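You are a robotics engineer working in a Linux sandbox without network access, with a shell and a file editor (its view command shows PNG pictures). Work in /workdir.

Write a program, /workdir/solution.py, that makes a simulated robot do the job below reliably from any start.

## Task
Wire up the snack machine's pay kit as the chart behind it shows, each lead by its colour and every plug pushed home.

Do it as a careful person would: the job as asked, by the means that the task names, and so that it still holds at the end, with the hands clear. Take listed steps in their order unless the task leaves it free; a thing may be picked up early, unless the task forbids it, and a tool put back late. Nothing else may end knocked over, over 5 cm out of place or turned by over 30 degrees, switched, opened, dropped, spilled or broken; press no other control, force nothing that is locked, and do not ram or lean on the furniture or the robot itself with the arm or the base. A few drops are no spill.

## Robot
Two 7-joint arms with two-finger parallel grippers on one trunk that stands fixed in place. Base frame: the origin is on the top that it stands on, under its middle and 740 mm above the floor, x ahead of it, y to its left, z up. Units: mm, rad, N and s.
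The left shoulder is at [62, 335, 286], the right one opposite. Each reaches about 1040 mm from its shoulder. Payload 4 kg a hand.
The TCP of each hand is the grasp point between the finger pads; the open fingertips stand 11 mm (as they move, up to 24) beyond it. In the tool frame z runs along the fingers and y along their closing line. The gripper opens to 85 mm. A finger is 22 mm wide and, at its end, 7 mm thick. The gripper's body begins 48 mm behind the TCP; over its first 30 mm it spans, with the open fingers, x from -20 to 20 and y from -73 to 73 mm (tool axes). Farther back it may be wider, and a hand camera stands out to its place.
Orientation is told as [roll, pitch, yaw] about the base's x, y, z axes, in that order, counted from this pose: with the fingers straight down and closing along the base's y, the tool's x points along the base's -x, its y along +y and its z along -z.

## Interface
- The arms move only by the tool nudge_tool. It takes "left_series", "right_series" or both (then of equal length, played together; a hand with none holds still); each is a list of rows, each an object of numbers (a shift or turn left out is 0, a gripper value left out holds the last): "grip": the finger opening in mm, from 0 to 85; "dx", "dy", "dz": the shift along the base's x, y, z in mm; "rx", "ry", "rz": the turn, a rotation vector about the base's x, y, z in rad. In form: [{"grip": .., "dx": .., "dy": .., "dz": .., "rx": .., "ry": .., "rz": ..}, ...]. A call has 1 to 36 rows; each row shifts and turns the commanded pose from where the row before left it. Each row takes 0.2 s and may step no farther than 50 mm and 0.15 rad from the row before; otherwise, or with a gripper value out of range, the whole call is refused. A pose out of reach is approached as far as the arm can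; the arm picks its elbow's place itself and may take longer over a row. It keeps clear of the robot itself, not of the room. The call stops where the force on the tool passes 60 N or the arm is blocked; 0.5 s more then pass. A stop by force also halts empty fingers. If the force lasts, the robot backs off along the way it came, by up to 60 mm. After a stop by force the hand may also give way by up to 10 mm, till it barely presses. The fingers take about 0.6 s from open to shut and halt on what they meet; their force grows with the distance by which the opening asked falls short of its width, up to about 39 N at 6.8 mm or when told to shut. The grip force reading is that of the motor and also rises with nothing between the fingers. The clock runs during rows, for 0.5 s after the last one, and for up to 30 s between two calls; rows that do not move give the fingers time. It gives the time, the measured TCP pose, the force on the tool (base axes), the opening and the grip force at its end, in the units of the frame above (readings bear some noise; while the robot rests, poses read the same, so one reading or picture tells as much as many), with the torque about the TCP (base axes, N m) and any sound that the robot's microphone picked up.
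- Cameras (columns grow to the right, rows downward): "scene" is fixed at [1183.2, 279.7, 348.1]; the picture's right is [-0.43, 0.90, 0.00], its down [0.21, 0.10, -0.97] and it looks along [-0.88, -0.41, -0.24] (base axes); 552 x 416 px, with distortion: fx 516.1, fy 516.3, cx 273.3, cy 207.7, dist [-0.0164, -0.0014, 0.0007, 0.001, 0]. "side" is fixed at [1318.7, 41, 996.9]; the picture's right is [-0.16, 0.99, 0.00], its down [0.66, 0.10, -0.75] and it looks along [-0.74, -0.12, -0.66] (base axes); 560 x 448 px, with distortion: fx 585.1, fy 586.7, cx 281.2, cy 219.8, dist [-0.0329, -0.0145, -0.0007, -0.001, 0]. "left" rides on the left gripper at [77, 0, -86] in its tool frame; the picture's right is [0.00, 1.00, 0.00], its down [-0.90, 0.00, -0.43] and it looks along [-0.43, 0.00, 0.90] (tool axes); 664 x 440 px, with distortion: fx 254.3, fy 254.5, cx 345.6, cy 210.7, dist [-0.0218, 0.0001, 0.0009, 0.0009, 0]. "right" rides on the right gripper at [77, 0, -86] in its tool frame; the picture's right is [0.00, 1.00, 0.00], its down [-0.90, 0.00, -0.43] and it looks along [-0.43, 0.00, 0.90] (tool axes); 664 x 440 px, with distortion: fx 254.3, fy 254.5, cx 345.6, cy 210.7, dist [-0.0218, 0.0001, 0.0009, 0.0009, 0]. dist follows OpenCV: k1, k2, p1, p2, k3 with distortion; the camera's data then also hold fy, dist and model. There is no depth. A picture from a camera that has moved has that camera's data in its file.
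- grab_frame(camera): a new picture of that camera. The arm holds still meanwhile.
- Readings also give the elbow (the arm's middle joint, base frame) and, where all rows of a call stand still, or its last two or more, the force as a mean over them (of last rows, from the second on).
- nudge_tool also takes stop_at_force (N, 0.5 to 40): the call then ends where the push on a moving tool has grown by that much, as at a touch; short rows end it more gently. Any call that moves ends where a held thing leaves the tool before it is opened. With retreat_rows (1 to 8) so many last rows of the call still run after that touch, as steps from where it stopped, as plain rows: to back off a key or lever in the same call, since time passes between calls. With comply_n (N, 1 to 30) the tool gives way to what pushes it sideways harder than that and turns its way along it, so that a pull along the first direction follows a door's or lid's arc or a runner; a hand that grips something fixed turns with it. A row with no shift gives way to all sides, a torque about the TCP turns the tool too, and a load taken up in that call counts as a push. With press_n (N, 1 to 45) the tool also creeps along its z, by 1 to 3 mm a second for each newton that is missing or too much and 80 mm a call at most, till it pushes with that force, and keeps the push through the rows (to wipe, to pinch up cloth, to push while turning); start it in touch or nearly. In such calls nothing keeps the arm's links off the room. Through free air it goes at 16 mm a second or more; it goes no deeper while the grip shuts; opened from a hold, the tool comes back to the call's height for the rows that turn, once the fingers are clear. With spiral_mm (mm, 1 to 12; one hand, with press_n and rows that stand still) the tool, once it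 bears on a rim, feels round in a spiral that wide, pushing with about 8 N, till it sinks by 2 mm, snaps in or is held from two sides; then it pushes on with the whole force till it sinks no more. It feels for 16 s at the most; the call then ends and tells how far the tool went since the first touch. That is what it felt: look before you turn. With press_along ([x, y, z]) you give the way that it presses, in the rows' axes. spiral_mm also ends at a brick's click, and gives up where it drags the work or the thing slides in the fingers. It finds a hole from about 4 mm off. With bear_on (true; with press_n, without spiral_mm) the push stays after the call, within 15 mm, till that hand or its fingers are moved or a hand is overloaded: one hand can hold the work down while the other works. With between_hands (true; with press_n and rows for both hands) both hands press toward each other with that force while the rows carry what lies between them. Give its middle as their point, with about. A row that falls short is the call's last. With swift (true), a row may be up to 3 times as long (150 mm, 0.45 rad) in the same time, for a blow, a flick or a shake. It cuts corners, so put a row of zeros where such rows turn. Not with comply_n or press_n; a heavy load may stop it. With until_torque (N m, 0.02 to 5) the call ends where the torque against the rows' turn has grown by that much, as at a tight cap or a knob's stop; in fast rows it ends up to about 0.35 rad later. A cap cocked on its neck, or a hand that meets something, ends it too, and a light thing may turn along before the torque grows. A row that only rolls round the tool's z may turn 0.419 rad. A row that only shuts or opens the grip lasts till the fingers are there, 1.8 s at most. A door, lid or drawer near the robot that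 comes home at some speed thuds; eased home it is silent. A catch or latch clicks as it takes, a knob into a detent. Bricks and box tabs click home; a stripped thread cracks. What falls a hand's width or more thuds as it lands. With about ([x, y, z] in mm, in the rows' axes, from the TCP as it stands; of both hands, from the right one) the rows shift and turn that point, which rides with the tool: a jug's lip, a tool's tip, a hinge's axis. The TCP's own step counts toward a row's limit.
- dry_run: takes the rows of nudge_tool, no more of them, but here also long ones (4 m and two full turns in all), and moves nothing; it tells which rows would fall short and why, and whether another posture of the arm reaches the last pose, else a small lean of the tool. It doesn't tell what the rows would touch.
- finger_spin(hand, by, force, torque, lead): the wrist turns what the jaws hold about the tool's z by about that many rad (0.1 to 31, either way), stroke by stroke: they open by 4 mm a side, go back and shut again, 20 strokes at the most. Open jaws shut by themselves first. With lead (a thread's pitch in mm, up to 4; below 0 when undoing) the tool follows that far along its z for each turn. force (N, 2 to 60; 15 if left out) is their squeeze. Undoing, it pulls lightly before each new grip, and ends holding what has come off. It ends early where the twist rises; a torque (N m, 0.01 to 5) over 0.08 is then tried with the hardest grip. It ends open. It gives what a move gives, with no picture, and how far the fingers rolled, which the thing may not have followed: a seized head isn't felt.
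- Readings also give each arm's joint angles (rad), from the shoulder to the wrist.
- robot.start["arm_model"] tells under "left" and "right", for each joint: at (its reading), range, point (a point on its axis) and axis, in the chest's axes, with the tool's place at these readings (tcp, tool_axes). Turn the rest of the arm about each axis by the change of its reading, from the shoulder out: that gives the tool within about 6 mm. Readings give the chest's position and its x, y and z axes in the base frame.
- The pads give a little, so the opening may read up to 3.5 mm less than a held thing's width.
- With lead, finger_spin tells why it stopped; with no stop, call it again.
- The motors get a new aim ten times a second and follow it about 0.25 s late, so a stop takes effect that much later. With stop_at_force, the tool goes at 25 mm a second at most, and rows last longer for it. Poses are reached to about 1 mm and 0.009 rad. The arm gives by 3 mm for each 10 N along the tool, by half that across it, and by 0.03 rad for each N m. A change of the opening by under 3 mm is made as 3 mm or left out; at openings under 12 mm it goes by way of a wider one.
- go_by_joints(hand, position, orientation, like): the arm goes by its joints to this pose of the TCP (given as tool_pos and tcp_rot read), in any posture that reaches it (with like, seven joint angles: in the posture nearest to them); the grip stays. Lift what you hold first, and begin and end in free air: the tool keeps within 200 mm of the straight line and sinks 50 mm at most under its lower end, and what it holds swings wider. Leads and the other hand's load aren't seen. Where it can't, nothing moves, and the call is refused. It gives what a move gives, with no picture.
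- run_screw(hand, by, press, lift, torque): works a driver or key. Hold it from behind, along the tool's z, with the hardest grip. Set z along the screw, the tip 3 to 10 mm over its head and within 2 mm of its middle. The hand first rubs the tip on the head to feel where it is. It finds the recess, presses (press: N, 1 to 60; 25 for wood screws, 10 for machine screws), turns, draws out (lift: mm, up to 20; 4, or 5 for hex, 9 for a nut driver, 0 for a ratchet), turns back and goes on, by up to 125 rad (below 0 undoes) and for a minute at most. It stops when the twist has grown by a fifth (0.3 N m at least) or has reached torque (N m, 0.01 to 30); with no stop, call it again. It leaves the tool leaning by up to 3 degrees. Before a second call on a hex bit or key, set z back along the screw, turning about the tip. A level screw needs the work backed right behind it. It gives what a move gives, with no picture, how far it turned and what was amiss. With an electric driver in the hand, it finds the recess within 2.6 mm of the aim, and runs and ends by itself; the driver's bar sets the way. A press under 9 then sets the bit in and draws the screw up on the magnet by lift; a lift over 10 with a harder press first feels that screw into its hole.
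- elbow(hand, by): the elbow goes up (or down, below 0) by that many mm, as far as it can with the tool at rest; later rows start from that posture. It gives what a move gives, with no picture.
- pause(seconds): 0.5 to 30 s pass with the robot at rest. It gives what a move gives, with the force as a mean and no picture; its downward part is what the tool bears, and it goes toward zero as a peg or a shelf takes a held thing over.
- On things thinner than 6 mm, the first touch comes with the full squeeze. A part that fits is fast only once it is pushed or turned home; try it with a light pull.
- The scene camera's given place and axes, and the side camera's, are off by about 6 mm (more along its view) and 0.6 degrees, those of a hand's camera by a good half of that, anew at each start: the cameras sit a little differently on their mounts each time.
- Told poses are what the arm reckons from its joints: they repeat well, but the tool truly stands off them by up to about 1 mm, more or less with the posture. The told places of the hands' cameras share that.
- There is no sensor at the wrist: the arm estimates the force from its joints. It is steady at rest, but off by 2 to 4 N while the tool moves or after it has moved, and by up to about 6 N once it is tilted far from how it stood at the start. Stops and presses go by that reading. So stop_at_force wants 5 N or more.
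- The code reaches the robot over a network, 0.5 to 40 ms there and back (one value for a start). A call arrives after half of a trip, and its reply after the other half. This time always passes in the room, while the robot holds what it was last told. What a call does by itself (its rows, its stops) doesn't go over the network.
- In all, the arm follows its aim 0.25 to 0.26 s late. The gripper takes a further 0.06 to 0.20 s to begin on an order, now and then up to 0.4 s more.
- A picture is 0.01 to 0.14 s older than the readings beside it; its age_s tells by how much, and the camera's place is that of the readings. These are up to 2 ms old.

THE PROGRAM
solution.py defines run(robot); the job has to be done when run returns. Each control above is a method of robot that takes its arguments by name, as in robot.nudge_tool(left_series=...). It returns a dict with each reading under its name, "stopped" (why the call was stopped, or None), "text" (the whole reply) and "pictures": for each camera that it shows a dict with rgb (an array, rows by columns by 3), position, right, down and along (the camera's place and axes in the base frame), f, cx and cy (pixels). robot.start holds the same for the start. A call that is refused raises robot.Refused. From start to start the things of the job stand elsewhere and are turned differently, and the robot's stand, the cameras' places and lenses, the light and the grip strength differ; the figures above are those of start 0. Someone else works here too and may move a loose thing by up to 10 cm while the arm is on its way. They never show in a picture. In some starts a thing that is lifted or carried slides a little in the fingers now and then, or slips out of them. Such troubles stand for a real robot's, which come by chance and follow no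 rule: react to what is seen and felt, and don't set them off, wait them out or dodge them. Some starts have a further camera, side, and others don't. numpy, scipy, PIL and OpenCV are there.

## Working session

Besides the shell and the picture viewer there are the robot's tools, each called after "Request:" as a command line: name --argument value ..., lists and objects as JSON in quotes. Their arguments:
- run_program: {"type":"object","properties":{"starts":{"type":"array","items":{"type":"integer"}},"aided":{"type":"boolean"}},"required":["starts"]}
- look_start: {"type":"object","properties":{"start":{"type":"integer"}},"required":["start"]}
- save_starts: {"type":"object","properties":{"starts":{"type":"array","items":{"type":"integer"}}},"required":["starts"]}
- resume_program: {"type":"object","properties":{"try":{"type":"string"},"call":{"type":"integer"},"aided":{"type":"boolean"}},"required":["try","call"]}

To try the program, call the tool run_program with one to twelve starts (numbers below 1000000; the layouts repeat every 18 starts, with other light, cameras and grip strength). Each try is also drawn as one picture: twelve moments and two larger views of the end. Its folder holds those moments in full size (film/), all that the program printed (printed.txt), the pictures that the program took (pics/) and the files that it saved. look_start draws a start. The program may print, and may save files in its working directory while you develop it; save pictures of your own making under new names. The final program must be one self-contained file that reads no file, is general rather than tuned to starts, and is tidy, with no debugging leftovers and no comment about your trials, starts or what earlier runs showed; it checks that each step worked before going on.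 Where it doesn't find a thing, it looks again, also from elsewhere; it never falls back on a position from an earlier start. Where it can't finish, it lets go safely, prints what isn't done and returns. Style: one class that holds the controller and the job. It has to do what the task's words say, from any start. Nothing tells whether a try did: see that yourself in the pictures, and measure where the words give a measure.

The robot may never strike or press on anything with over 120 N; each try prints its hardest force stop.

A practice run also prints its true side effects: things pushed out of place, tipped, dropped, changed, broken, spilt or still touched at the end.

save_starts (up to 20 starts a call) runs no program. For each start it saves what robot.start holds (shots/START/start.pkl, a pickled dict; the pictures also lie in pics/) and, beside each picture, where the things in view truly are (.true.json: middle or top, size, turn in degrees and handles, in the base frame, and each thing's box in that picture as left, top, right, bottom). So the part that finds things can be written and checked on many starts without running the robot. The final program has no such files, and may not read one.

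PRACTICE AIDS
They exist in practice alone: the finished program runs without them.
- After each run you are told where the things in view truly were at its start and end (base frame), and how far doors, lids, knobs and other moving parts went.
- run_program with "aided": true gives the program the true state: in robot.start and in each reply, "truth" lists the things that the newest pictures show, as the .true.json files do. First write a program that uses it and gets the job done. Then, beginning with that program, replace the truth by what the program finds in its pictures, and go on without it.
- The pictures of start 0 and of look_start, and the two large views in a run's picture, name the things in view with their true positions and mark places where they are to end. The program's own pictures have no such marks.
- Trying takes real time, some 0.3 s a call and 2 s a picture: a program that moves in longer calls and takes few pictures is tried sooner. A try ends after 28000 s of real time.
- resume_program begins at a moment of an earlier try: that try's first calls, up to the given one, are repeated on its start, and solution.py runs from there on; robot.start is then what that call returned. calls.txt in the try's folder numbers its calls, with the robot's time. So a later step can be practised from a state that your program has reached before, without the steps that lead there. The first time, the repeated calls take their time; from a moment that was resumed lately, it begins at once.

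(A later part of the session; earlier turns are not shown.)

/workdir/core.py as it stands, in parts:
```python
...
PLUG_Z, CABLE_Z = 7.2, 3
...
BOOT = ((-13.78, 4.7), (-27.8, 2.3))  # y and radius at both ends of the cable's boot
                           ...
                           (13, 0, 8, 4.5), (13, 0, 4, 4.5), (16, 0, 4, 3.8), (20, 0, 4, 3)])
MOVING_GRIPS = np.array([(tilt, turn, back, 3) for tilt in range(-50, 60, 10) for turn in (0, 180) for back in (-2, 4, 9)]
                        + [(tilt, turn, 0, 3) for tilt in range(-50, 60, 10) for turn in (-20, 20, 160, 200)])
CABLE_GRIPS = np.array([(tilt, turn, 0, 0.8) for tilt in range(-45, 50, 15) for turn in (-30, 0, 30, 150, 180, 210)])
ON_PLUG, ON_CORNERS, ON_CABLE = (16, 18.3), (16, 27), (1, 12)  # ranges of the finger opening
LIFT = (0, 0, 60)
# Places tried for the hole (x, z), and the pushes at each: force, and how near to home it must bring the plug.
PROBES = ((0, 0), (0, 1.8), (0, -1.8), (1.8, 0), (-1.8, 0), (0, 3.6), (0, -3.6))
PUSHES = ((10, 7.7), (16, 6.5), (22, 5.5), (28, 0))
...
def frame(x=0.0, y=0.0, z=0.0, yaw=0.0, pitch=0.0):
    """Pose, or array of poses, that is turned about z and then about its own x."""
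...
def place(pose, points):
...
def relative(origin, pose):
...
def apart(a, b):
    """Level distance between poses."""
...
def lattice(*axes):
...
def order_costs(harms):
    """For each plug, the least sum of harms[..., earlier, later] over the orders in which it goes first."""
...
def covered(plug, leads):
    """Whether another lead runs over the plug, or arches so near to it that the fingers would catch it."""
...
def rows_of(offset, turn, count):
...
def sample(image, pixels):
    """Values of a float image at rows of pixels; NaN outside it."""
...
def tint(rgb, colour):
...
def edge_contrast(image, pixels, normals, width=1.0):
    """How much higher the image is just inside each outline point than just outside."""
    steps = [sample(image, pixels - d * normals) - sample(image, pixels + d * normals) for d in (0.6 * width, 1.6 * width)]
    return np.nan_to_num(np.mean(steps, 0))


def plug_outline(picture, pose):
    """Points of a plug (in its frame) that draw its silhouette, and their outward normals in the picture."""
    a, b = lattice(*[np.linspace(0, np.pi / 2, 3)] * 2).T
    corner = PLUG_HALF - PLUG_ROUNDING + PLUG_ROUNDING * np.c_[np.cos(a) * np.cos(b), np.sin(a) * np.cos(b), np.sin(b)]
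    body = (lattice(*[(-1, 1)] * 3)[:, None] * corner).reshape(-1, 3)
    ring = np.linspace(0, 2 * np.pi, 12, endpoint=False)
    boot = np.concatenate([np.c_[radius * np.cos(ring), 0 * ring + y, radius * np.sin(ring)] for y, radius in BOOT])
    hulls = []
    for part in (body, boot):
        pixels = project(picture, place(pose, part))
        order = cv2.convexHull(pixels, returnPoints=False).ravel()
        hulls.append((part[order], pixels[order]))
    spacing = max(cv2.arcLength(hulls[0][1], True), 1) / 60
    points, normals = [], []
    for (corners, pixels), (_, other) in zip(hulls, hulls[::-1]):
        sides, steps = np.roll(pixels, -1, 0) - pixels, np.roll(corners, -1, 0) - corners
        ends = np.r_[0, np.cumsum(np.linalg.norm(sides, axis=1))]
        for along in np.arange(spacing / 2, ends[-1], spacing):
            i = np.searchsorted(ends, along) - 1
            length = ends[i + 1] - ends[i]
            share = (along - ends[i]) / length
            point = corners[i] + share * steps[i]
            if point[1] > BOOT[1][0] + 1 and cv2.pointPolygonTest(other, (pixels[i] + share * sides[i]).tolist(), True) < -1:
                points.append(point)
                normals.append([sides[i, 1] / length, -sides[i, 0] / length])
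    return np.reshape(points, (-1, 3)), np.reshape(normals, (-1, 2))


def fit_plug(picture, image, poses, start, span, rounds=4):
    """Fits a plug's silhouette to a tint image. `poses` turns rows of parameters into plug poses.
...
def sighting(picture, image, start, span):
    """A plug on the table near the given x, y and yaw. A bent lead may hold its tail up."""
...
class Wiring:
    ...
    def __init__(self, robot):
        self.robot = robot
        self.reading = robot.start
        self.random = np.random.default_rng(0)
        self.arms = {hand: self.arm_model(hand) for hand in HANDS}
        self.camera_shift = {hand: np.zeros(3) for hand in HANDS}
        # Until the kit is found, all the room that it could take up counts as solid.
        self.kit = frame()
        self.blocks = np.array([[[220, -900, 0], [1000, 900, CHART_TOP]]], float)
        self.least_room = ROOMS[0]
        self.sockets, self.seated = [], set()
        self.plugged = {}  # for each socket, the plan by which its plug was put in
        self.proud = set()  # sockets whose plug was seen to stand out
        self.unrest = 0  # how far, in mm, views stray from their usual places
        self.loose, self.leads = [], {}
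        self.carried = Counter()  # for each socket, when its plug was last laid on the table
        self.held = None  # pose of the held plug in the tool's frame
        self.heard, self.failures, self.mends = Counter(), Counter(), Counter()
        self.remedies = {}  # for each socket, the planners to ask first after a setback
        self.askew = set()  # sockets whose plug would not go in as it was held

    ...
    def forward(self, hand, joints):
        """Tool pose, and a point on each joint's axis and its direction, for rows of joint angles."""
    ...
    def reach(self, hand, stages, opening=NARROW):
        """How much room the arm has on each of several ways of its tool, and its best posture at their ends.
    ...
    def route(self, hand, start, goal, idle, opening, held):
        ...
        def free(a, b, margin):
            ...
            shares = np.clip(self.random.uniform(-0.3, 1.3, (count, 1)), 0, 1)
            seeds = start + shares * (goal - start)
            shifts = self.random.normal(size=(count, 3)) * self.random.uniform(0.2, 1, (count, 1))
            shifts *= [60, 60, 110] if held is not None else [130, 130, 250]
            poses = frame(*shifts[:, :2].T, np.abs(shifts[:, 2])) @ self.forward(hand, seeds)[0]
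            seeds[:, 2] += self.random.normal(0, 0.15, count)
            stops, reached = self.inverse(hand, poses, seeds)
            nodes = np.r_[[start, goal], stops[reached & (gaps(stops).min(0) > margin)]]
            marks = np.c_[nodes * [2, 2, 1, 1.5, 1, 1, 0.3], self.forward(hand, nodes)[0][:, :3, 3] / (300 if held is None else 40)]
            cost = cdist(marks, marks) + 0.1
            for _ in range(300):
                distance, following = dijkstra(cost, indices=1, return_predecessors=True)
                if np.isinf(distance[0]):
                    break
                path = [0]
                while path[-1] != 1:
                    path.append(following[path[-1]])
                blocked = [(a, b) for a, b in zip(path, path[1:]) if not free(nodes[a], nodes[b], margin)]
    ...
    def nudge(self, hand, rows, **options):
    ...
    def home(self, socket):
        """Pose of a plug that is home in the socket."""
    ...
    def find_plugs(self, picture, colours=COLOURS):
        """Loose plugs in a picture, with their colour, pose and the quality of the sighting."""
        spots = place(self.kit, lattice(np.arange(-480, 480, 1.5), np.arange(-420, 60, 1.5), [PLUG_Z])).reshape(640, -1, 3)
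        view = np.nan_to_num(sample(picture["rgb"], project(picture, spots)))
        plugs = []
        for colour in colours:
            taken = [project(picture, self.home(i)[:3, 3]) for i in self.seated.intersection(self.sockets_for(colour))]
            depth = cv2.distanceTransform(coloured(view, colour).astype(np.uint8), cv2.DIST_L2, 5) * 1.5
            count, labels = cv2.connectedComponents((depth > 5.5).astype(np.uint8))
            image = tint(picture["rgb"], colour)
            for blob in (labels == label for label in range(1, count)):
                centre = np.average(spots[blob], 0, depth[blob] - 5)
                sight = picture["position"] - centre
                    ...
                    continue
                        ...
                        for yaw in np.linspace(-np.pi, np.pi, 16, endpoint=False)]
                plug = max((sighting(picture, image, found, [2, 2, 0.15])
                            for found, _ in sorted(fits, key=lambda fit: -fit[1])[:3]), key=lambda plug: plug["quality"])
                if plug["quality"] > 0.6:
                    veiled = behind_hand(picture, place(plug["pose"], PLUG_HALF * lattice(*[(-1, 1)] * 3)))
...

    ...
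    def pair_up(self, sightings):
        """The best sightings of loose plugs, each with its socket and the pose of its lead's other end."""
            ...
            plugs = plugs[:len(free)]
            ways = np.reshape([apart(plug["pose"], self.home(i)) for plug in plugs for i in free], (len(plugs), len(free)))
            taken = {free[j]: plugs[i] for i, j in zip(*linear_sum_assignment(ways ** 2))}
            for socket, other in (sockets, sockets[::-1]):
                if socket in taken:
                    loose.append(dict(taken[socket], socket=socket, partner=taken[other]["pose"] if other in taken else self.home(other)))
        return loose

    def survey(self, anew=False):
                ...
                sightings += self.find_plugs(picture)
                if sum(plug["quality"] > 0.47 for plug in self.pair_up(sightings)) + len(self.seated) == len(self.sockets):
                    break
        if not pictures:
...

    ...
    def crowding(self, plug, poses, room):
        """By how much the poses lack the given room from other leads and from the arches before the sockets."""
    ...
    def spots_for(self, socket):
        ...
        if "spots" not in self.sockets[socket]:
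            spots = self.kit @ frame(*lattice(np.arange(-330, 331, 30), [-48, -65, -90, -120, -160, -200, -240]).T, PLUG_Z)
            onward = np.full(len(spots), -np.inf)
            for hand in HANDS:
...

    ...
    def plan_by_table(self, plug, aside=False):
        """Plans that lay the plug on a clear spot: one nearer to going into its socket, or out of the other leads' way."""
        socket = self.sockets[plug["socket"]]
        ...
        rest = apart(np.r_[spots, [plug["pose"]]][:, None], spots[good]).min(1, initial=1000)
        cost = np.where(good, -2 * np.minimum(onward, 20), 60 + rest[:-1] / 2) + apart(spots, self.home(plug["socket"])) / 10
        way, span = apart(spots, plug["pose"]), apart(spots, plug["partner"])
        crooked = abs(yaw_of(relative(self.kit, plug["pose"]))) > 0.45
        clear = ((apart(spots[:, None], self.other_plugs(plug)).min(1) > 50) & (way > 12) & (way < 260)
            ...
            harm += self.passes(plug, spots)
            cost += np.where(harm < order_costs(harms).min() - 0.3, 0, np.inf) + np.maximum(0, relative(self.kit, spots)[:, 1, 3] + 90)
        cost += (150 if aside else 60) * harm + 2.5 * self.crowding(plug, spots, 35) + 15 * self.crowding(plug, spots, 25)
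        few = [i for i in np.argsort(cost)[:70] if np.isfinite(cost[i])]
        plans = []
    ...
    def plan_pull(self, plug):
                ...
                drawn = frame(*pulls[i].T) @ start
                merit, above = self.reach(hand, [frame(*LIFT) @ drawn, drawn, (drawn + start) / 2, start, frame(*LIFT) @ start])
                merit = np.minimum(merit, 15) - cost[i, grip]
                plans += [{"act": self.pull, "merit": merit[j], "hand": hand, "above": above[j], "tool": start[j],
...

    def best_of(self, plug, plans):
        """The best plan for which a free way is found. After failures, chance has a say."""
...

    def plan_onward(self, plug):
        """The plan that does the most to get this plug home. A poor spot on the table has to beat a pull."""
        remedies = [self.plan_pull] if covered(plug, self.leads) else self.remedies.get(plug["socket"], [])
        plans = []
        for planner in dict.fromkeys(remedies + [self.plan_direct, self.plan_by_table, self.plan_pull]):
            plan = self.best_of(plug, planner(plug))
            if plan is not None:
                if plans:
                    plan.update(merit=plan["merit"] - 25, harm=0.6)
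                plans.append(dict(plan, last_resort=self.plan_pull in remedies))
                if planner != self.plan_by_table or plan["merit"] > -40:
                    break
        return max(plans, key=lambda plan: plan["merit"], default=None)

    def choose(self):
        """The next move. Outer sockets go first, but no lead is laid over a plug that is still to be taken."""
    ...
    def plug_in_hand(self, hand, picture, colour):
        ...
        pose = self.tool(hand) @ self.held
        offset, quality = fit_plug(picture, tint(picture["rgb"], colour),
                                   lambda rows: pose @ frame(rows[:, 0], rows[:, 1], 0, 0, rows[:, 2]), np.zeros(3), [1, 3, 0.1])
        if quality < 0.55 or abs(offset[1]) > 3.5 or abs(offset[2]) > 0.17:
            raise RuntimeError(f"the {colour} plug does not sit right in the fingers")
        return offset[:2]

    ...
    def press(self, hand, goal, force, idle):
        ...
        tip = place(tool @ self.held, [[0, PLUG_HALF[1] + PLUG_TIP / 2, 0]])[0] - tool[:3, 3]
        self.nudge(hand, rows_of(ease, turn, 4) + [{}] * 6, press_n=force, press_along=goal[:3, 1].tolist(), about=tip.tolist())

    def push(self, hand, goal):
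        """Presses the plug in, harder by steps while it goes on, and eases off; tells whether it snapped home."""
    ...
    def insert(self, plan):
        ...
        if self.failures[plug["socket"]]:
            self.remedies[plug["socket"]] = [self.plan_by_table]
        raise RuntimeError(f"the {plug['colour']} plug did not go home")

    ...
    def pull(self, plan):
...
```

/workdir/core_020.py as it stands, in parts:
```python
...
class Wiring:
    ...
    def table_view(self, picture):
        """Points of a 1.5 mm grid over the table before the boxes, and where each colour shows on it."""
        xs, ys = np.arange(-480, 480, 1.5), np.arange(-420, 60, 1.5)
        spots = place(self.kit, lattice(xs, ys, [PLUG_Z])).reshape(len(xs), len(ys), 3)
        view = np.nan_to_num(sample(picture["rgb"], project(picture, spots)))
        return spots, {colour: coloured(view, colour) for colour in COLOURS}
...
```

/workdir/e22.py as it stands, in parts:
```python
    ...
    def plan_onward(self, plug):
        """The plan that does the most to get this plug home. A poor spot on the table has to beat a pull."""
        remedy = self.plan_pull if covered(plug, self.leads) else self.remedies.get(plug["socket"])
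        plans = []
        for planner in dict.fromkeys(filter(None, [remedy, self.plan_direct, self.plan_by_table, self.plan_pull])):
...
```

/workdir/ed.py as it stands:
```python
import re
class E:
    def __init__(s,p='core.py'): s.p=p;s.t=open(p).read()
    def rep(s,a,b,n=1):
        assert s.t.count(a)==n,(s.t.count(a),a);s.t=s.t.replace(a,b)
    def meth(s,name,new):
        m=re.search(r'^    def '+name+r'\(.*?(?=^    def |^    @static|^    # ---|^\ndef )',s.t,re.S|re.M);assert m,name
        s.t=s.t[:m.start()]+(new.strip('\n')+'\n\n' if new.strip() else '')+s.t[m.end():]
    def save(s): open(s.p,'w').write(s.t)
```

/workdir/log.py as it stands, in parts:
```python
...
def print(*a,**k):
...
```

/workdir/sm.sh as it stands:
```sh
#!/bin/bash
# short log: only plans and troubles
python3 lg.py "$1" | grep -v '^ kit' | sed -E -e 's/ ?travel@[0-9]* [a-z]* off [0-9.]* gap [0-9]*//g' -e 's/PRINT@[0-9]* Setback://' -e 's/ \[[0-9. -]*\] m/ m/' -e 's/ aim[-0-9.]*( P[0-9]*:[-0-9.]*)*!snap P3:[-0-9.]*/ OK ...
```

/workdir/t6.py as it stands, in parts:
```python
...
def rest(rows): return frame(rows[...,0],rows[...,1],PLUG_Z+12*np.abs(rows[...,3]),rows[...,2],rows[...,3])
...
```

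```bash
cd /workdir && python3 - <<'EOF'
from ed import *
e=E()
e.rep('''MOVING_GRIPS = np.array([(tilt, turn, back, 3) for tilt in range(-50, 60, 10) for turn in (0, 180) for back in (-2, 4, 9)]
                        + [(tilt, turn, 0, 3) for tilt in range(-50, 60, 10) for turn in (-20, 20, 160, 200)])''',
'''MOVING_TILTS = range(-50, 60, 10)
MOVING_GRIPS = np.array([(tilt, turn, back, 3) for tilt in MOVING_TILTS for turn in (0, 180) for back in (-2, 4, 9)]
                        + [(tilt, turn, 0, 3) for tilt in MOVING_TILTS for turn in (-20, 20, 160, 200)])''')
e.rep('''    steps = [sample(image, pixels - d * normals) - sample(image, pixels + d * normals) for d in (0.6 * width, 1.6 * width)]
''','''    offsets = 0.6 * width * normals, 1.6 * width * normals
    steps = [sample(image, pixels - offset) - sample(image, pixels + offset) for offset in offsets]
''')
e.rep('''            point = corners[i] + share * steps[i]
            if point[1] > BOOT[1][0] + 1 and cv2.pointPolygonTest(other, (pixels[i] + share * sides[i]).tolist(), True) < -1:
''','''            point, pixel = corners[i] + share * steps[i], pixels[i] + share * sides[i]
            if point[1] > BOOT[1][0] + 1 and cv2.pointPolygonTest(other, pixel.tolist(), True) < -1:
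''')
e.rep('''            marks = np.c_[nodes * [2, 2, 1, 1.5, 1, 1, 0.3], self.forward(hand, nodes)[0][:, :3, 3] / (300 if held is None else 40)]
''','''            places = self.forward(hand, nodes)[0][:, :3, 3]
            marks = np.c_[nodes * [2, 2, 1, 1.5, 1, 1, 0.3], places / (300 if held is None else 40)]
''')
e.rep('''        spots = place(self.kit, lattice(np.arange(-480, 480, 1.5), np.arange(-420, 60, 1.5), [PLUG_Z])).reshape(640, -1, 3)
''','''        xs, ys = np.arange(-480, 480, 1.5), np.arange(-420, 60, 1.5)
        spots = place(self.kit, lattice(xs, ys, [PLUG_Z])).reshape(len(xs), len(ys), 3)
''')
e.rep('''                plug = max((sighting(picture, image, found, [2, 2, 0.15])
                            for found, _ in sorted(fits, key=lambda fit: -fit[1])[:3]), key=lambda plug: plug["quality"])
''','''                fits.sort(key=lambda fit: -fit[1])
                plug = max((sighting(picture, image, found, [2, 2, 0.15]) for found, _ in fits[:3]),
                           key=lambda plug: plug["quality"])
''')
e.rep('''            ways = np.reshape([apart(plug["pose"], self.home(i)) for plug in plugs for i in free], (len(plugs), len(free)))
            taken = {free[j]: plugs[i] for i, j in zip(*linear_sum_assignment(ways ** 2))}
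''','''            ways = [apart(plug["pose"], self.home(i)) ** 2 for plug in plugs for i in free]
            pairs = zip(*linear_sum_assignment(np.reshape(ways, (len(plugs), len(free)))))
            taken = {free[j]: plugs[i] for i, j in pairs}
''')
e.rep('''                    loose.append(dict(taken[socket], socket=socket, partner=taken[other]["pose"] if other in taken else self.home(other)))
''','''                    partner = taken[other]["pose"] if other in taken else self.home(other)
                    loose.append(dict(taken[socket], socket=socket, partner=partner))
''')
e.rep('''                if sum(plug["quality"] > 0.47 for plug in self.pair_up(sightings)) + len(self.seated) == len(self.sockets):
''','''                well_seen = sum(plug["quality"] > 0.47 for plug in self.pair_up(sightings))
                if well_seen + len(self.seated) == len(self.sockets):
''')
e.rep('''            spots = self.kit @ frame(*lattice(np.arange(-330, 331, 30), [-48, -65, -90, -120, -160, -200, -240]).T, PLUG_Z)
''','''            spots = self.kit @ frame(*lattice(*SPOTS).T, PLUG_Z)
''')
e.rep('''LIFT = (0, 0, 60)
''','''LIFT = (0, 0, 60)
SPOTS = range(-330, 331, 30), (-48, -65, -90, -120, -160, -200, -240)  # x and y at which a plug may be laid down
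''')
e.rep('''"""Plans that lay the plug on a clear spot: one nearer to going into its socket, or out of the other leads' way."""''',
'''"""Plans that lay the plug on a clear spot: one nearer to going into its socket, or out of the leads' way."""''')
e.rep('''        cost = np.where(good, -2 * np.minimum(onward, 20), 60 + rest[:-1] / 2) + apart(spots, self.home(plug["socket"])) / 10
''','''        cost = np.where(good, -2 * np.minimum(onward, 20), 60 + rest[:-1] / 2)
        cost += apart(spots, self.home(plug["socket"])) / 10
''')
e.rep('''            cost += np.where(harm < order_costs(harms).min() - 0.3, 0, np.inf) + np.maximum(0, relative(self.kit, spots)[:, 1, 3] + 90)
        cost += (150 if aside else 60) * harm + 2.5 * self.crowding(plug, spots, 35) + 15 * self.crowding(plug, spots, 25)
''','''            cost += np.maximum(0, relative(self.kit, spots)[:, 1, 3] + 90)
            cost[harm >= order_costs(harms).min() - 0.3] = np.inf
        cost += (150 if aside else 60) * harm
        cost += 2.5 * self.crowding(plug, spots, 35) + 15 * self.crowding(plug, spots, 25)
''')
e.rep('''                merit, above = self.reach(hand, [frame(*LIFT) @ drawn, drawn, (drawn + start) / 2, start, frame(*LIFT) @ start])
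''','''                stages = [frame(*LIFT) @ drawn, drawn, (drawn + start) / 2, start, frame(*LIFT) @ start]
                merit, above = self.reach(hand, stages)
''')
e.rep('''        offset, quality = fit_plug(picture, tint(picture["rgb"], colour),
                                   lambda rows: pose @ frame(rows[:, 0], rows[:, 1], 0, 0, rows[:, 2]), np.zeros(3), [1, 3, 0.1])
''','''        offset, quality = fit_plug(picture, tint(picture["rgb"], colour),
                                   lambda rows: pose @ frame(rows[:, 0], rows[:, 1], pitch=rows[:, 2]),
                                   np.zeros(3), [1, 3, 0.1])
''')
e.rep('''        self.nudge(hand, rows_of(ease, turn, 4) + [{}] * 6, press_n=force, press_along=goal[:3, 1].tolist(), about=tip.tolist())
''','''        self.nudge(hand, rows_of(ease, turn, 4) + [{}] * 6,
                   press_n=force, press_along=goal[:3, 1].tolist(), about=tip.tolist())
''')
# remedies: one planner for each socket
e.rep('''        self.remedies = {}  # for each socket, the planners to ask first after a setback''','''        self.remedies = {}  # for each socket, the planner to ask first after a setback''')
e.rep('''= [self.plan_pull]
''','''= self.plan_pull
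''',3)
e.rep('''= [self.plan_by_table]
''','''= self.plan_by_table
''')
e.meth('plan_onward','''
    def plan_onward(self, plug):
        """The plan that does the most to get this plug home. Only a poor spot on the table has to vie with a pull."""
        first = self.plan_pull if covered(plug, self.leads) else self.remedies.get(plug["socket"], self.plan_direct)
        plans = []
        for planner in dict.fromkeys([first, self.plan_direct, self.plan_by_table, self.plan_pull]):
            plan = self.best_of(plug, planner(plug))
            if plan is not None:
                if plans:
                    plan.update(merit=plan["merit"] - 25, harm=0.6)
                plans.append(dict(plan, last_resort=first == self.plan_pull))
                if planner != self.plan_by_table or plan["merit"] > -40:
                    break
        return max(plans, key=lambda plan: plan["merit"], default=None)
''')
e.save()
EOF
awk 'length>120 {print NR": "$0}' core.py; grep -n "remedies" core.py; python3 - <<'EOF'
import numpy as np,core,core_043
print(np.abs(core.ARM_BALLS-core_043.ARM_BALLS).max(),np.abs(core.MOVING_GRIPS-core_043.MOVING_GRIPS).max())
import ast,re
t=open('core.py').read();tr=ast.parse(t)
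names=[n.name for n in ast.walk(tr) if isinstance(n,ast.FunctionDef)]+[x.id for n in tr.body if isinstance(n,ast.Assign) for tt in n.targets for x in ast.walk(tt) if isinstance(x,ast.Name)]+[a.asname or a.name for n in tr.body if isinstance(n,(ast.Import,ast.ImportFrom)) for a in n.names]
print([n for n in set(names) if len(re.findall(r'\b'+n+r'\b',t))<2])
EOF
python3 rp.py 043_start143:287 043_start131:368 043_start131:399 043_start143:100
```

```text
403:        self.remedies = {}  # for each socket, the planner to ask first after a setback
1105:        first = self.plan_pull if covered(plug, self.leads) else self.remedies.get(plug["socket"], self.plan_direct)
1198:        self.remedies[plug["socket"]] = self.plan_pull
1211:        del self.remedies[plug["socket"]]
1248:                self.remedies[socket] = self.plan_pull
1306:            self.remedies[plug["socket"]] = self.plan_by_table
1337:        self.remedies.pop(plan["plug"]["socket"], None)
1407:                self.remedies[socket] = self.plan_pull
0.0 0
['__init__']
043_start143:287 green(151,-67,1)>190 relocate left m-4 h0.0 [ 10 -20   0   3](150,-48,-0)
043_start131:368 blue(186,-43,12)>310 relocate left m10 h0.0 [ 10 -20   0   3](210,-48,-0)
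043_start131:399 blue(-11,-73,29)>310 pull right m-103 h0.0 [ 21. -45.   0.]
043_start143:100 blue(306,-58,-0)>310 pull left m-153 h0.0 [-112.  -43.    0.]
```

```bash
cd /workdir && cp core.py core_044.py && cat core.py dev.py log.py > solution.py && python3 -c "import ast;ast.parse(open('solution.py').read())"
```

```text
(no output)
```

Request:
run_program --starts '[221,231,232,233,239,249,250,251,222,223,224,267]'

```text
start 221: the program ran to its end; ended at 1021 s after 550 calls; force stops 0; side effects: none; picture: runs/044_start221/film.png
truly, at the start (base frame, mm): red lead middle [451.0, -57.0, 3.0]; red plug middle [325.0, -88.0, 8.0], turned 71.0 degrees; red plug middle [369.0, 44.0, 8.0], turned 71.0 degrees; yellow lead middle [595.0, -122.0, -8.0]; yellow plug middle [391.0, -167.0, 8.0], turned 58.0 degrees; yellow plug middle [546.0, 76.0, 8.0], turned 62.0 degrees; green lead middle [766.0, 103.0, 4.0]; green plug middle [701.0, 218.0, 8.0], turned 62.0 degrees; green plug middle [634.0, 95.0, 8.0], turned 61.0 degrees; blue lead middle [652.0, 123.0, 3.0]; blue plug middle [656.0, 328.0, 8.0], turned 42.0 degrees; blue plug middle [448.0, 140.0, 8.0], turned 42.0 degrees
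truly, at the end (base frame, mm): red lead middle [446.0, -3.0, 19.0]; red plug middle [328.0, 33.0, 40.0], turned 46.0 degrees; red plug middle [409.0, 115.0, 40.0], turned 46.0 degrees; yellow lead middle [470.0, -13.0, 14.0]; yellow plug middle [242.0, -50.0, 40.0], turned 45.0 degrees; yellow plug middle [514.0, 222.0, 40.0], turned 45.0 degrees; green lead middle [604.0, 184.0, 24.0]; green plug middle [595.0, 303.0, 41.0], turned 45.0 degrees; green plug middle [443.0, 151.0, 40.0], turned 45.0 degrees; blue lead middle [631.0, 150.0, 16.0]; blue plug middle [681.0, 386.0, 40.0], turned 45.0 degrees; blue plug middle [480.0, 185.0, 40.0], turned 45.0 degrees
Setback: the blue plug does not sit right in the fingers.
All eight plugs are home.

start 231: the program ran to its end; ended at 778 s after 404 calls; force stops 0; side effects: none; picture: runs/044_start231/film.png
truly, at the start (base frame, mm): red lead middle [535.0, -136.0, 5.0]; red plug middle [420.0, -72.0, 8.0], turned 29.0 degrees; red plug middle [543.0, -6.0, 8.0], turned 28.0 degrees; yellow lead middle [471.0, -107.0, 3.0]; yellow plug middle [278.0, -30.0, 8.0], turned 26.0 degrees; yellow plug middle [532.0, 88.0, 8.0], turned 26.0 degrees; green lead middle [696.0, 79.0, 3.0]; green plug middle [736.0, 200.0, 8.0], turned 10.0 degrees; green plug middle [599.0, 175.0, 8.0], turned 10.0 degrees; blue lead middle [804.0, 110.0, -2.0]; blue plug middle [735.0, 302.0, 8.0], turned 63.0 degrees; blue plug middle [607.0, 53.0, 8.0], turned 63.0 degrees
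truly, at the end (base frame, mm): red lead middle [445.0, -4.0, 19.0]; red plug middle [328.0, 33.0, 40.0], turned 45.0 degrees; red plug middle [409.0, 114.0, 40.0], turned 46.0 degrees; yellow lead middle [470.0, -13.0, 14.0]; yellow plug middle [242.0, -50.0, 40.0], turned 45.0 degrees; yellow plug middle [514.0, 222.0, 40.0], turned 45.0 degrees; green lead middle [595.0, 156.0, 24.0]; green plug middle [595.0, 303.0, 40.0], turned 45.0 degrees; green plug middle [443.0, 151.0, 40.0], turned 45.0 degrees; blue lead middle [673.0, 172.0, 13.0]; blue plug middle [681.0, 386.0, 40.0], turned 45.0 degrees; blue plug middle [480.0, 185.0, 40.0], turned 45.0 degrees
All eight plugs are home.

start 232: the program ran to its end; ended at 677 s after 376 calls; force stops 0; side effects: none; picture: runs/044_start232/film.png
truly, at the start (base frame, mm): red lead middle [555.0, -81.0, 4.0]; red plug middle [460.0, 10.0, 8.0], turned 14.0 degrees; red plug middle [597.0, 43.0, 8.0], turned 14.0 degrees; yellow lead middle [534.0, -161.0, -4.0]; yellow plug middle [328.0, -155.0, 8.0], turned 46.0 degrees; yellow plug middle [524.0, 44.0, 8.0], turned 45.0 degrees; green lead middle [703.0, 120.0, 3.0]; green plug middle [704.0, 252.0, 8.0], turned 32.0 degrees; green plug middle [585.0, 179.0, 8.0], turned 32.0 degrees; blue lead middle [776.0, 127.0, 3.0]; blue plug middle [772.0, 332.0, 8.0], turned 44.0 degrees; blue plug middle [571.0, 137.0, 8.0], turned 44.0 degrees
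truly, at the end (base frame, mm): red lead middle [445.0, -3.0, 19.0]; red plug middle [328.0, 33.0, 40.0], turned 45.0 degrees; red plug middle [409.0, 114.0, 40.0], turned 45.0 degrees; yellow lead middle [472.0, -12.0, 14.0]; yellow plug middle [242.0, -51.0, 40.0], turned 45.0 degrees; yellow plug middle [514.0, 222.0, 40.0], turned 45.0 degrees; green lead middle [592.0, 154.0, 20.0]; green plug middle [595.0, 303.0, 40.0], turned 45.0 degrees; green plug middle [443.0, 151.0, 40.0], turned 46.0 degrees; blue lead middle [682.0, 178.0, 13.0]; blue plug middle [681.0, 386.0, 40.0], turned 45.0 degrees; blue plug middle [480.0, 185.0, 40.0], turned 45.0 degrees
All eight plugs are home.

start 233: the program ran to its end; ended at 744 s after 395 calls; force stops 0; side effects: none; picture: runs/044_start233/film.png
truly, at the start (base frame, mm): red lead middle [560.0, -122.0, 5.0]; red plug middle [430.0, -110.0, 8.0], turned 56.0 degrees; red plug middle [513.0, -1.0, 8.0], turned 52.0 degrees; yellow lead middle [473.0, -146.0, 3.0]; yellow plug middle [282.0, -52.0, 8.0], turned 25.0 degrees; yellow plug middle [544.0, 46.0, 8.0], turned 21.0 degrees; green lead middle [692.0, 155.0, 3.0]; green plug middle [681.0, 286.0, 8.0], turned 37.0 degrees; green plug middle [569.0, 203.0, 8.0], turned 37.0 degrees; blue lead middle [723.0, 147.0, 3.0]; blue plug middle [711.0, 352.0, 8.0], turned 47.0 degrees; blue plug middle [518.0, 149.0, 8.0], turned 47.0 degrees
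truly, at the end (base frame, mm): red lead middle [445.0, -4.0, 19.0]; red plug middle [328.0, 33.0, 40.0], turned 45.0 degrees; red plug middle [409.0, 114.0, 40.0], turned 45.0 degrees; yellow lead middle [472.0, -13.0, 14.0]; yellow plug middle [242.0, -50.0, 40.0], turned 45.0 degrees; yellow plug middle [514.0, 222.0, 40.0], turned 45.0 degrees; green lead middle [591.0, 153.0, 20.0]; green plug middle [595.0, 303.0, 40.0], turned 45.0 degrees; green plug middle [443.0, 151.0, 40.0], turned 45.0 degrees; blue lead middle [678.0, 175.0, 13.0]; blue plug middle [681.0, 386.0, 40.0], turned 45.0 degrees; blue plug middle [480.0, 185.0, 40.0], turned 45.0 degrees
All eight plugs are home.

start 239: the program ran to its end; ended at 909 s after 481 calls; force stops 0; side effects: none; picture: runs/044_start239/film.png
truly, at the start (base frame, mm): red lead middle [451.0, -57.0, 3.0]; red plug middle [325.0, -88.0, 8.0], turned 71.0 degrees; red plug middle [369.0, 44.0, 8.0], turned 71.0 degrees; yellow lead middle [595.0, -122.0, -8.0]; yellow plug middle [391.0, -167.0, 8.0], turned 58.0 degrees; yellow plug middle [546.0, 76.0, 8.0], turned 62.0 degrees; green lead middle [766.0, 103.0, 4.0]; green plug middle [701.0, 218.0, 8.0], turned 62.0 degrees; green plug middle [634.0, 95.0, 8.0], turned 61.0 degrees; blue lead middle [652.0, 123.0, 3.0]; blue plug middle [656.0, 328.0, 8.0], turned 42.0 degrees; blue plug middle [448.0, 140.0, 8.0], turned 42.0 degrees
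truly, at the end (base frame, mm): red lead middle [443.0, -5.0, 19.0]; red plug middle [328.0, 33.0, 40.0], turned 45.0 degrees; red plug middle [409.0, 114.0, 40.0], turned 45.0 degrees; yellow lead middle [479.0, -2.0, 14.0]; yellow plug middle [242.0, -50.0, 40.0], turned 46.0 degrees; yellow plug middle [514.0, 222.0, 40.0], turned 45.0 degrees; green lead middle [591.0, 155.0, 19.0]; green plug middle [595.0, 303.0, 40.0], turned 45.0 degrees; green plug middle [443.0, 151.0, 40.0], turned 45.0 degrees; blue lead middle [693.0, 189.0, 14.0]; blue plug middle [681.0, 386.0, 40.0], turned 45.0 degrees; blue plug middle [480.0, 185.0, 40.0], turned 45.0 degrees
All eight plugs are home.

start 249: the program ran to its end; ended at 1024 s after 535 calls; force stops 0; side effects: none; picture: runs/044_start249/film.png
truly, at the start (base frame, mm): red lead middle [535.0, -136.0, 5.0]; red plug middle [420.0, -72.0, 8.0], turned 29.0 degrees; red plug middle [543.0, -6.0, 8.0], turned 28.0 degrees; yellow lead middle [471.0, -107.0, 3.0]; yellow plug middle [278.0, -30.0, 8.0], turned 26.0 degrees; yellow plug middle [532.0, 88.0, 8.0], turned 26.0 degrees; green lead middle [696.0, 79.0, 3.0]; green plug middle [736.0, 200.0, 8.0], turned 10.0 degrees; green plug middle [599.0, 175.0, 8.0], turned 10.0 degrees; blue lead middle [804.0, 110.0, -2.0]; blue plug middle [735.0, 302.0, 8.0], turned 63.0 degrees; blue plug middle [607.0, 53.0, 8.0], turned 63.0 degrees
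truly, at the end (base frame, mm): red lead middle [445.0, -4.0, 19.0]; red plug middle [328.0, 33.0, 40.0], turned 45.0 degrees; red plug middle [409.0, 114.0, 40.0], turned 45.0 degrees; yellow lead middle [472.0, -12.0, 15.0]; yellow plug middle [242.0, -50.0, 40.0], turned 45.0 degrees; yellow plug middle [514.0, 222.0, 40.0], turned 45.0 degrees; green lead middle [595.0, 157.0, 21.0]; green plug middle [595.0, 303.0, 40.0], turned 45.0 degrees; green plug middle [443.0, 151.0, 40.0], turned 45.0 degrees; blue lead middle [693.0, 190.0, 13.0]; blue plug middle [681.0, 386.0, 40.0], turned 45.0 degrees; blue plug middle [480.0, 185.0, 40.0], turned 45.0 degrees
Setback: the blue plug is no longer where it was seen.
Setback: the blue plug did not go home.
All eight plugs are home.

start 250: the program ran to its end; ended at 701 s after 386 calls; force stops 0; side effects: none; picture: runs/044_start250/film.png
truly, at the start (base frame, mm): red lead middle [555.0, -81.0, 4.0]; red plug middle [460.0, 10.0, 8.0], turned 14.0 degrees; red plug middle [597.0, 43.0, 8.0], turned 14.0 degrees; yellow lead middle [534.0, -161.0, -4.0]; yellow plug middle [328.0, -155.0, 8.0], turned 46.0 degrees; yellow plug middle [524.0, 44.0, 8.0], turned 45.0 degrees; green lead middle [703.0, 120.0, 3.0]; green plug middle [704.0, 252.0, 8.0], turned 32.0 degrees; green plug middle [585.0, 179.0, 8.0], turned 32.0 degrees; blue lead middle [776.0, 127.0, 3.0]; blue plug middle [772.0, 332.0, 8.0], turned 44.0 degrees; blue plug middle [571.0, 137.0, 8.0], turned 44.0 degrees
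truly, at the end (base frame, mm): red lead middle [445.0, -4.0, 19.0]; red plug middle [328.0, 33.0, 40.0], turned 45.0 degrees; red plug middle [409.0, 114.0, 40.0], turned 45.0 degrees; yellow lead middle [472.0, -13.0, 15.0]; yellow plug middle [242.0, -51.0, 40.0], turned 46.0 degrees; yellow plug middle [514.0, 222.0, 40.0], turned 45.0 degrees; green lead middle [591.0, 154.0, 21.0]; green plug middle [595.0, 303.0, 40.0], turned 45.0 degrees; green plug middle [443.0, 151.0, 40.0], turned 45.0 degrees; blue lead middle [674.0, 173.0, 13.0]; blue plug middle [681.0, 386.0, 40.0], turned 45.0 degrees; blue plug middle [480.0, 185.0, 40.0], turned 45.0 degrees
All eight plugs are home.

start 251: the program ran to its end; ended at 797 s after 440 calls; force stops 0; side effects: none; picture: runs/044_start251/film.png
truly, at the start (base frame, mm): red lead middle [560.0, -122.0, 5.0]; red plug middle [430.0, -110.0, 8.0], turned 56.0 degrees; red plug middle [513.0, -1.0, 8.0], turned 52.0 degrees; yellow lead middle [473.0, -146.0, 3.0]; yellow plug middle [282.0, -52.0, 8.0], turned 25.0 degrees; yellow plug middle [544.0, 46.0, 8.0], turned 21.0 degrees; green lead middle [692.0, 155.0, 3.0]; green plug middle [681.0, 286.0, 8.0], turned 37.0 degrees; green plug middle [569.0, 203.0, 8.0], turned 37.0 degrees; blue lead middle [723.0, 147.0, 3.0]; blue plug middle [711.0, 352.0, 8.0], turned 47.0 degrees; blue plug middle [518.0, 149.0, 8.0], turned 47.0 degrees
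truly, at the end (base frame, mm): red lead middle [445.0, -4.0, 20.0]; red plug middle [328.0, 33.0, 40.0], turned 45.0 degrees; red plug middle [409.0, 114.0, 40.0], turned 45.0 degrees; yellow lead middle [472.0, -12.0, 15.0]; yellow plug middle [242.0, -51.0, 40.0], turned 45.0 degrees; yellow plug middle [514.0, 222.0, 40.0], turned 45.0 degrees; green lead middle [591.0, 152.0, 24.0]; green plug middle [595.0, 303.0, 40.0], turned 45.0 degrees; green plug middle [443.0, 151.0, 40.0], turned 45.0 degrees; blue lead middle [684.0, 179.0, 13.0]; blue plug middle [681.0, 386.0, 40.0], turned 45.0 degrees; blue plug middle [480.0, 185.0, 40.0], turned 45.0 degrees
All eight plugs are home.

start 222: the program ran to its end; ended at 926 s after 508 calls; force stops 0; side effects: none; picture: runs/044_start222/film.png
truly, at the start (base frame, mm): red lead middle [568.0, -88.0, 3.0]; red plug middle [440.0, -114.0, 8.0], turned 69.0 degrees; red plug middle [490.0, 17.0, 8.0], turned 69.0 degrees; yellow lead middle [593.0, -134.0, -10.0]; yellow plug middle [392.0, -175.0, 8.0], turned 56.0 degrees; yellow plug middle [540.0, 63.0, 8.0], turned 58.0 degrees; green lead middle [754.0, 173.0, 3.0]; green plug middle [694.0, 291.0, 8.0], turned 59.0 degrees; green plug middle [622.0, 171.0, 8.0], turned 59.0 degrees; blue lead middle [776.0, 170.0, 3.0]; blue plug middle [696.0, 358.0, 8.0], turned 66.0 degrees; blue plug middle [582.0, 102.0, 8.0], turned 66.0 degrees
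truly, at the end (base frame, mm): red lead middle [445.0, -4.0, 19.0]; red plug middle [328.0, 33.0, 40.0], turned 45.0 degrees; red plug middle [409.0, 114.0, 40.0], turned 45.0 degrees; yellow lead middle [472.0, -13.0, 14.0]; yellow plug middle [242.0, -50.0, 40.0], turned 45.0 degrees; yellow plug middle [514.0, 222.0, 40.0], turned 45.0 degrees; green lead middle [591.0, 152.0, 25.0]; green plug middle [595.0, 303.0, 40.0], turned 45.0 degrees; green plug middle [443.0, 151.0, 40.0], turned 45.0 degrees; blue lead middle [682.0, 178.0, 13.0]; blue plug middle [681.0, 386.0, 40.0], turned 45.0 degrees; blue plug middle [480.0, 185.0, 40.0], turned 46.0 degrees
Setback: the left arm met something: stopped in row 3 (left hand): the force on the tool changed by as much as was asked; the commanded pose now lies on the row's line, as far along as the tool got.
All eight plugs are home.

start 223: the program ran to its end; ended at 647 s after 366 calls; force stops 0; side effects: none; picture: runs/044_start223/film.png
truly, at the start (base frame, mm): red lead middle [473.0, -49.0, 3.0]; red plug middle [344.0, -29.0, 8.0], turned 49.0 degrees; red plug middle [436.0, 77.0, 8.0], turned 49.0 degrees; yellow lead middle [517.0, -113.0, 3.0]; yellow plug middle [334.0, -94.0, 8.0], turned 48.0 degrees; yellow plug middle [523.0, 112.0, 8.0], turned 48.0 degrees; green lead middle [716.0, 204.0, 3.0]; green plug middle [641.0, 313.0, 8.0], turned 67.0 degrees; green plug middle [586.0, 185.0, 8.0], turned 67.0 degrees; blue lead middle [783.0, 80.0, -5.0]; blue plug middle [759.0, 282.0, 8.0], turned 50.0 degrees; blue plug middle [579.0, 68.0, 8.0], turned 50.0 degrees
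truly, at the end (base frame, mm): red lead middle [445.0, -3.0, 19.0]; red plug middle [328.0, 33.0, 40.0], turned 45.0 degrees; red plug middle [409.0, 114.0, 40.0], turned 45.0 degrees; yellow lead middle [456.0, -25.0, 15.0]; yellow plug middle [242.0, -50.0, 40.0], turned 45.0 degrees; yellow plug middle [514.0, 222.0, 41.0], turned 45.0 degrees; green lead middle [591.0, 154.0, 18.0]; green plug middle [595.0, 303.0, 40.0], turned 45.0 degrees; green plug middle [443.0, 151.0, 40.0], turned 45.0 degrees; blue lead middle [685.0, 182.0, 13.0]; blue plug middle [681.0, 386.0, 40.0], turned 45.0 degrees; blue plug middle [480.0, 185.0, 40.0], turned 45.0 degrees
Setback: the left arm met something: stopped in row 4 (left hand): the held thing left the tool; the commanded pose is now the measured one.
All eight plugs are home.

start 224: the program ran to its end; ended at 920 s after 501 calls; force stops 0; side effects: none; picture: runs/044_start224/film.png
truly, at the start (base frame, mm): red lead middle [500.0, -73.0, 3.0]; red plug middle [380.0, -123.0, 8.0], turned 80.0 degrees; red plug middle [403.0, 15.0, 8.0], turned 80.0 degrees; yellow lead middle [543.0, -103.0, 3.0]; yellow plug middle [354.0, -190.0, 8.0], turned 71.0 degrees; yellow plug middle [444.0, 75.0, 8.0], turned 73.0 degrees; green lead middle [701.0, 98.0, 3.0]; green plug middle [637.0, 214.0, 8.0], turned 61.0 degrees; green plug middle [570.0, 91.0, 8.0], turned 62.0 degrees; blue lead middle [676.0, 104.0, 4.0]; blue plug middle [715.0, 306.0, 8.0], turned 29.0 degrees; blue plug middle [478.0, 159.0, 8.0], turned 37.0 degrees
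truly, at the end (base frame, mm): red lead middle [444.0, -4.0, 18.0]; red plug middle [328.0, 33.0, 40.0], turned 45.0 degrees; red plug middle [409.0, 114.0, 39.0], turned 45.0 degrees; yellow lead middle [478.0, -4.0, 13.0]; yellow plug middle [242.0, -50.0, 40.0], turned 46.0 degrees; yellow plug middle [514.0, 222.0, 40.0], turned 45.0 degrees; green lead middle [592.0, 155.0, 20.0]; green plug middle [595.0, 303.0, 40.0], turned 45.0 degrees; green plug middle [443.0, 151.0, 40.0], turned 46.0 degrees; blue lead middle [678.0, 176.0, 13.0]; blue plug middle [681.0, 386.0, 40.0], turned 45.0 degrees; blue plug middle [480.0, 185.0, 40.0], turned 45.0 degrees
Setback: the left arm met something: stopped in row 4 (left hand): the held thing left the tool; the commanded pose is now the measured one.
Setback: the yellow plug did not go home.
All eight plugs are home.

start 267: the program ran to its end; ended at 676 s after 378 calls; force stops 0; side effects: none; picture: runs/044_start267/film.png
truly, at the start (base frame, mm): red lead middle [535.0, -136.0, 5.0]; red plug middle [420.0, -72.0, 8.0], turned 29.0 degrees; red plug middle [543.0, -6.0, 8.0], turned 28.0 degrees; yellow lead middle [471.0, -107.0, 3.0]; yellow plug middle [278.0, -30.0, 8.0], turned 26.0 degrees; yellow plug middle [532.0, 88.0, 8.0], turned 26.0 degrees; green lead middle [696.0, 79.0, 3.0]; green plug middle [736.0, 200.0, 8.0], turned 10.0 degrees; green plug middle [599.0, 175.0, 8.0], turned 10.0 degrees; blue lead middle [804.0, 110.0, -2.0]; blue plug middle [735.0, 302.0, 8.0], turned 63.0 degrees; blue plug middle [607.0, 53.0, 8.0], turned 63.0 degrees
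truly, at the end (base frame, mm): red lead middle [444.0, -4.0, 20.0]; red plug middle [328.0, 33.0, 40.0], turned 45.0 degrees; red plug middle [409.0, 114.0, 40.0], turned 45.0 degrees; yellow lead middle [471.0, -14.0, 15.0]; yellow plug middle [242.0, -50.0, 40.0], turned 45.0 degrees; yellow plug middle [514.0, 222.0, 40.0], turned 45.0 degrees; green lead middle [594.0, 157.0, 20.0]; green plug middle [595.0, 303.0, 40.0], turned 44.0 degrees; green plug middle [443.0, 151.0, 40.0], turned 45.0 degrees; blue lead middle [677.0, 174.0, 13.0]; blue plug middle [682.0, 386.0, 41.0], turned 44.0 degrees; blue plug middle [480.0, 185.0, 40.0], turned 45.0 degrees
All eight plugs are home.
```

```bash
cd /workdir && grep -c LEANT runs/044_*/log.txt | tr '\n' ' '; for s in 221 222 223 224 249; do ./sm.sh 044_start$s 230; done
```

```text
runs/044_start221/log.txt:0 runs/044_start222/log.txt:0 runs/044_start223/log.txt:0 runs/044_start224/log.txt:0 runs/044_start231/log.txt:0 runs/044_start232/log.txt:0 runs/044_start233/log.txt:0 runs/044_start239/log.txt:0 runs/044_start249/log.txt:0 runs/044_start250/log.txt:0 runs/044_start251/log.txt:0 runs/044_start267/log.txt:0 == runs/044_start221
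56 red (-278,-96,27) -> -190 R m37 OK
90 yellow (-286,-200,14) -> -310 R m35 OK
129 green (204,-149,17) -> 190 REL L m15 spot(120,-48,0) 
153 green (123,-49,28) -> 190 L m-5 OK
190 red (-152,-33,32) -> -75 R m37 OK
225 green (68,-185,24) -> -25 REL L m30 spot(120,-90,0) h2.0/0.0 
256 yellow (-5,-138,14) -> 75 R m12 OK
291 blue (-30,-22,-2) -> 25 REL R m49 spot(0,-48,0) 
318 blue (250,-37,-3) -> 310 REL L m-38 spot(150,-48,0) h0.0/0.4 
338 blue (163,-35,17) -> 310 pull L None m-238 at(187,-110,26,-68)[76.24 -24.24 0.] COV 
356 blue (225,-63,18) -> 310 L m1 COV GO@369 None pop RECOVER@372   the blue plug does not sit R in the fingers. seated@402 proud []
410 blue (223,-52,19) -> 310 L m1 BACK@417 True P18:-64.3 P3:-63.9 FLAT@425 0.1 OK
446 green (211,-32,5) -> 190 L m-7 OK
476 blue (2,-44,-7) -> 25 R m35 OK
504 green (129,-96,37) -> -25 L m2 OK seated@549 proud [] PRINT@550 All eight plugs are home.
== runs/044_start222
50 yellow (-291,-207,12) -> -310 R m34 OK
84 blue (303,-42,21) -> 310 pull L None m-182 at(359,-176,25,-96)[-5.09 -49.74 0.] 
113 blue (323,-87,12) -> 310 REL L m6 spot(180,-90,0) 
140 blue (226,-61,23) -> 310 L m1 N@146:-69.4 <): the force on the tool changed> RECOVER@146   the left arm met something: stopped in row 3 (left hand): the force on the tool changed by as much as was asked; the commanded pose now
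160 blue (226,-61,23) -> 310 pull L None m-197 at(310,-228,25,80)[-49.78 -4.74 0.] 
191 blue (221,-52,14) -> 310 L m1 OK
225 red (-215,-195,24) -> -190 R m37 OK
258 red (-82,-132,-12) -> -75 R m38 OK
292 blue (42,-144,2) -> 25 R m23 OK
327 yellow (-13,-146,-2) -> 75 R m14 OK
361 green (119,-125,15) -> -25 REL L m43 spot(120,-90,0) 
391 green (255,-93,14) -> 190 REL L m-79 spot(180,-90,0) 
410 green (119,-90,-0) -> -25 L m6 OK
439 green (183,-75,-29) -> 190 REL L m41 spot(120,-48,0) 
461 green (122,-48,-4) -> 190 L m-3 OK seated@505 proud [] PRINT@508 All eight plugs are home.
== runs/044_start223
49 yellow (-275,-111,4) -> -310 R m34 OK
81 blue (291,-138,7) -> 310 REL L m-33 spot(150,-90,-0) 
105 blue (145,-84,27) -> 310 L m0 OK
135 red (-222,-69,5) -> -190 R m37 OK
159 red (-82,-58,4) -> -75 R m38 OK
183 yellow (4,-96,3) -> 75 REL R m40 spot(-30,-200,-0) h1.8/0.0 
199 green (98,-88,22) -> -25 L m9 OK
230 blue (11,-165,6) -> 25 R m33 BACK@234 True OK
259 green (219,-34,-36) -> 190 L m-0 N@272:-36.7 <): the held thing left the tool;> RECOVER@272   the left arm met something: stopped in row 4 (left hand): the held thing left the tool; the commanded pose is now the measured one.
280 green (206,-22,-32) -> 190 REL R m-16 spot(120,-48,-0) 
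300 green (115,-49,-13) -> 190 L m-1 OK
332 yellow (-31,-198,0) -> 75 R m15 OK seated@365 proud [] PRINT@366 All eight plugs are home.
== runs/044_start224
49 yellow (-329,-192,26) -> -310 R m34 h0.1/0.0 OK
82 blue (276,-94,-16) -> 310 REL L m17 spot(90,-65,-0) 
106 blue (90,-65,32) -> 310 L m1 OK
135 red (-264,-161,36) -> -190 R m37 BACK@138 True OK
159 green (156,-107,17) -> 190 REL L m37 spot(90,-48,-0) N@176:-47.4 <): the force on the tool changed>
184 green (85,-49,22) -> 190 L m-1 N@197:-48.8 <): the held thing left the tool;> RECOVER@197   the left arm met something: stopped in row 4 (left hand): the held thing left the tool; the commanded pose is now the measured one.
205 green (104,-36,15) -> 190 L m-7 OK
237 green (20,-145,22) -> -25 REL L m40 spot(90,-90,-0) h0.5/0.0 
261 blue (5,-31,-13) -> 25 R m36 OK
287 yellow (-58,-58,54) -> 75 REL R m54 spot(-60,-90,-0) h1.0/0.0 
303 yellow (-61,-78,41) -> 75 REL R m51 spot(-60,-120,-0) h1.0/0.0 
318 green (88,-91,-3) -> -25 L m8 OK
349 yellow (-65,-98,38) -> 75 R m14 aim-14.4 P10:-20.5 P16:-18.7 P22:-18.1 P28:-17.6 P3:-17.7 P10:-20.4 P16:-18.2 P22:-17.9 P28:-17.7 P3:-17.9 P10:-22.7 P3:-22.5 P10:-24.0 P3:-24.2 P10:-20.1 P16:-18.0 P22:-17.9 P28:-17.7 P3:-17.5 
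420 yellow (-65,-95,46) -> 75 REL L m46 spot(90,-65,-0) 
441 red (-148,-76,52) -> -75 R m39 OK
462 yellow (89,-62,-16) -> 75 R m13 P18:-72.4 P3:-72.1 FLAT@474 -3.1 OK seated@500 proud [] PRINT@501 All eight plugs are home.
== runs/044_start249
57 yellow (-267,-24,-20) -> -310 R m31 OK
91 blue (287,-110,17) -> 310 REL L m-9 spot(180,-90,-0) h0.0/0.4 
112 blue (181,-90,-50) -> 310 L m1 RECOVER@116   the blue plug is no longer where it was seen.
129 blue (180,-89,12) -> 310 L m-4 aim-13.2 P10:-18.1 P16:-17.1 P22:-16.7 P28:-15.0 P3:-14.8 P10:-16.6 P16:-16.5 P22:-16.3 P28:-14.0 P3:-14.2 P10:-17.1 P16:-17.1 P22:-17.1 P28:-12.0 P3:-11.9 P10:-11.7 P16:-11.6 P22:-5.5 P3:-5.8 RE
193 blue (185,-98,39) -> 310 REL L m19 spot(180,-65,-0) h0.0/0.4 
215 blue (188,-63,20) -> 310 L m-3 P18:-74.2 P3:-72.9 FLAT@229 -3.7 OK
252 red (-195,-153,-15) -> -190 R m37 OK
279 red (-59,-190,-41) -> -75 R m37 OK
303 yellow (-5,-122,-20) -> 75 REL R m32 spot(-30,-160,-0) h1.5/0.1 
323 green (105,-106,-35) -> -25 R m28 h0.2/0.0 OK
355 blue (20,-194,18) -> 25 pull R None m-64 at(45,-266,26,-71)[49.91 3.08 0.] COV 
380 blue (52,-199,35) -> 25 R m11 OK
413 yellow (-29,-160,-4) -> 75 pull R None m-54 at(-36,-246,24,76)[-31.23 -39.04 0.] COV 
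435 green (211,-181,-76) -> 190 REL R m-33 spot(60,-65,-0) h0.0/0.4 
457 green (69,-65,-7) -> 190 L m-7 OK
489 yellow (-42,-203,-17) -> 75 R m14 OK seated@532 proud [] PRINT@535 All eight plugs are home.
```

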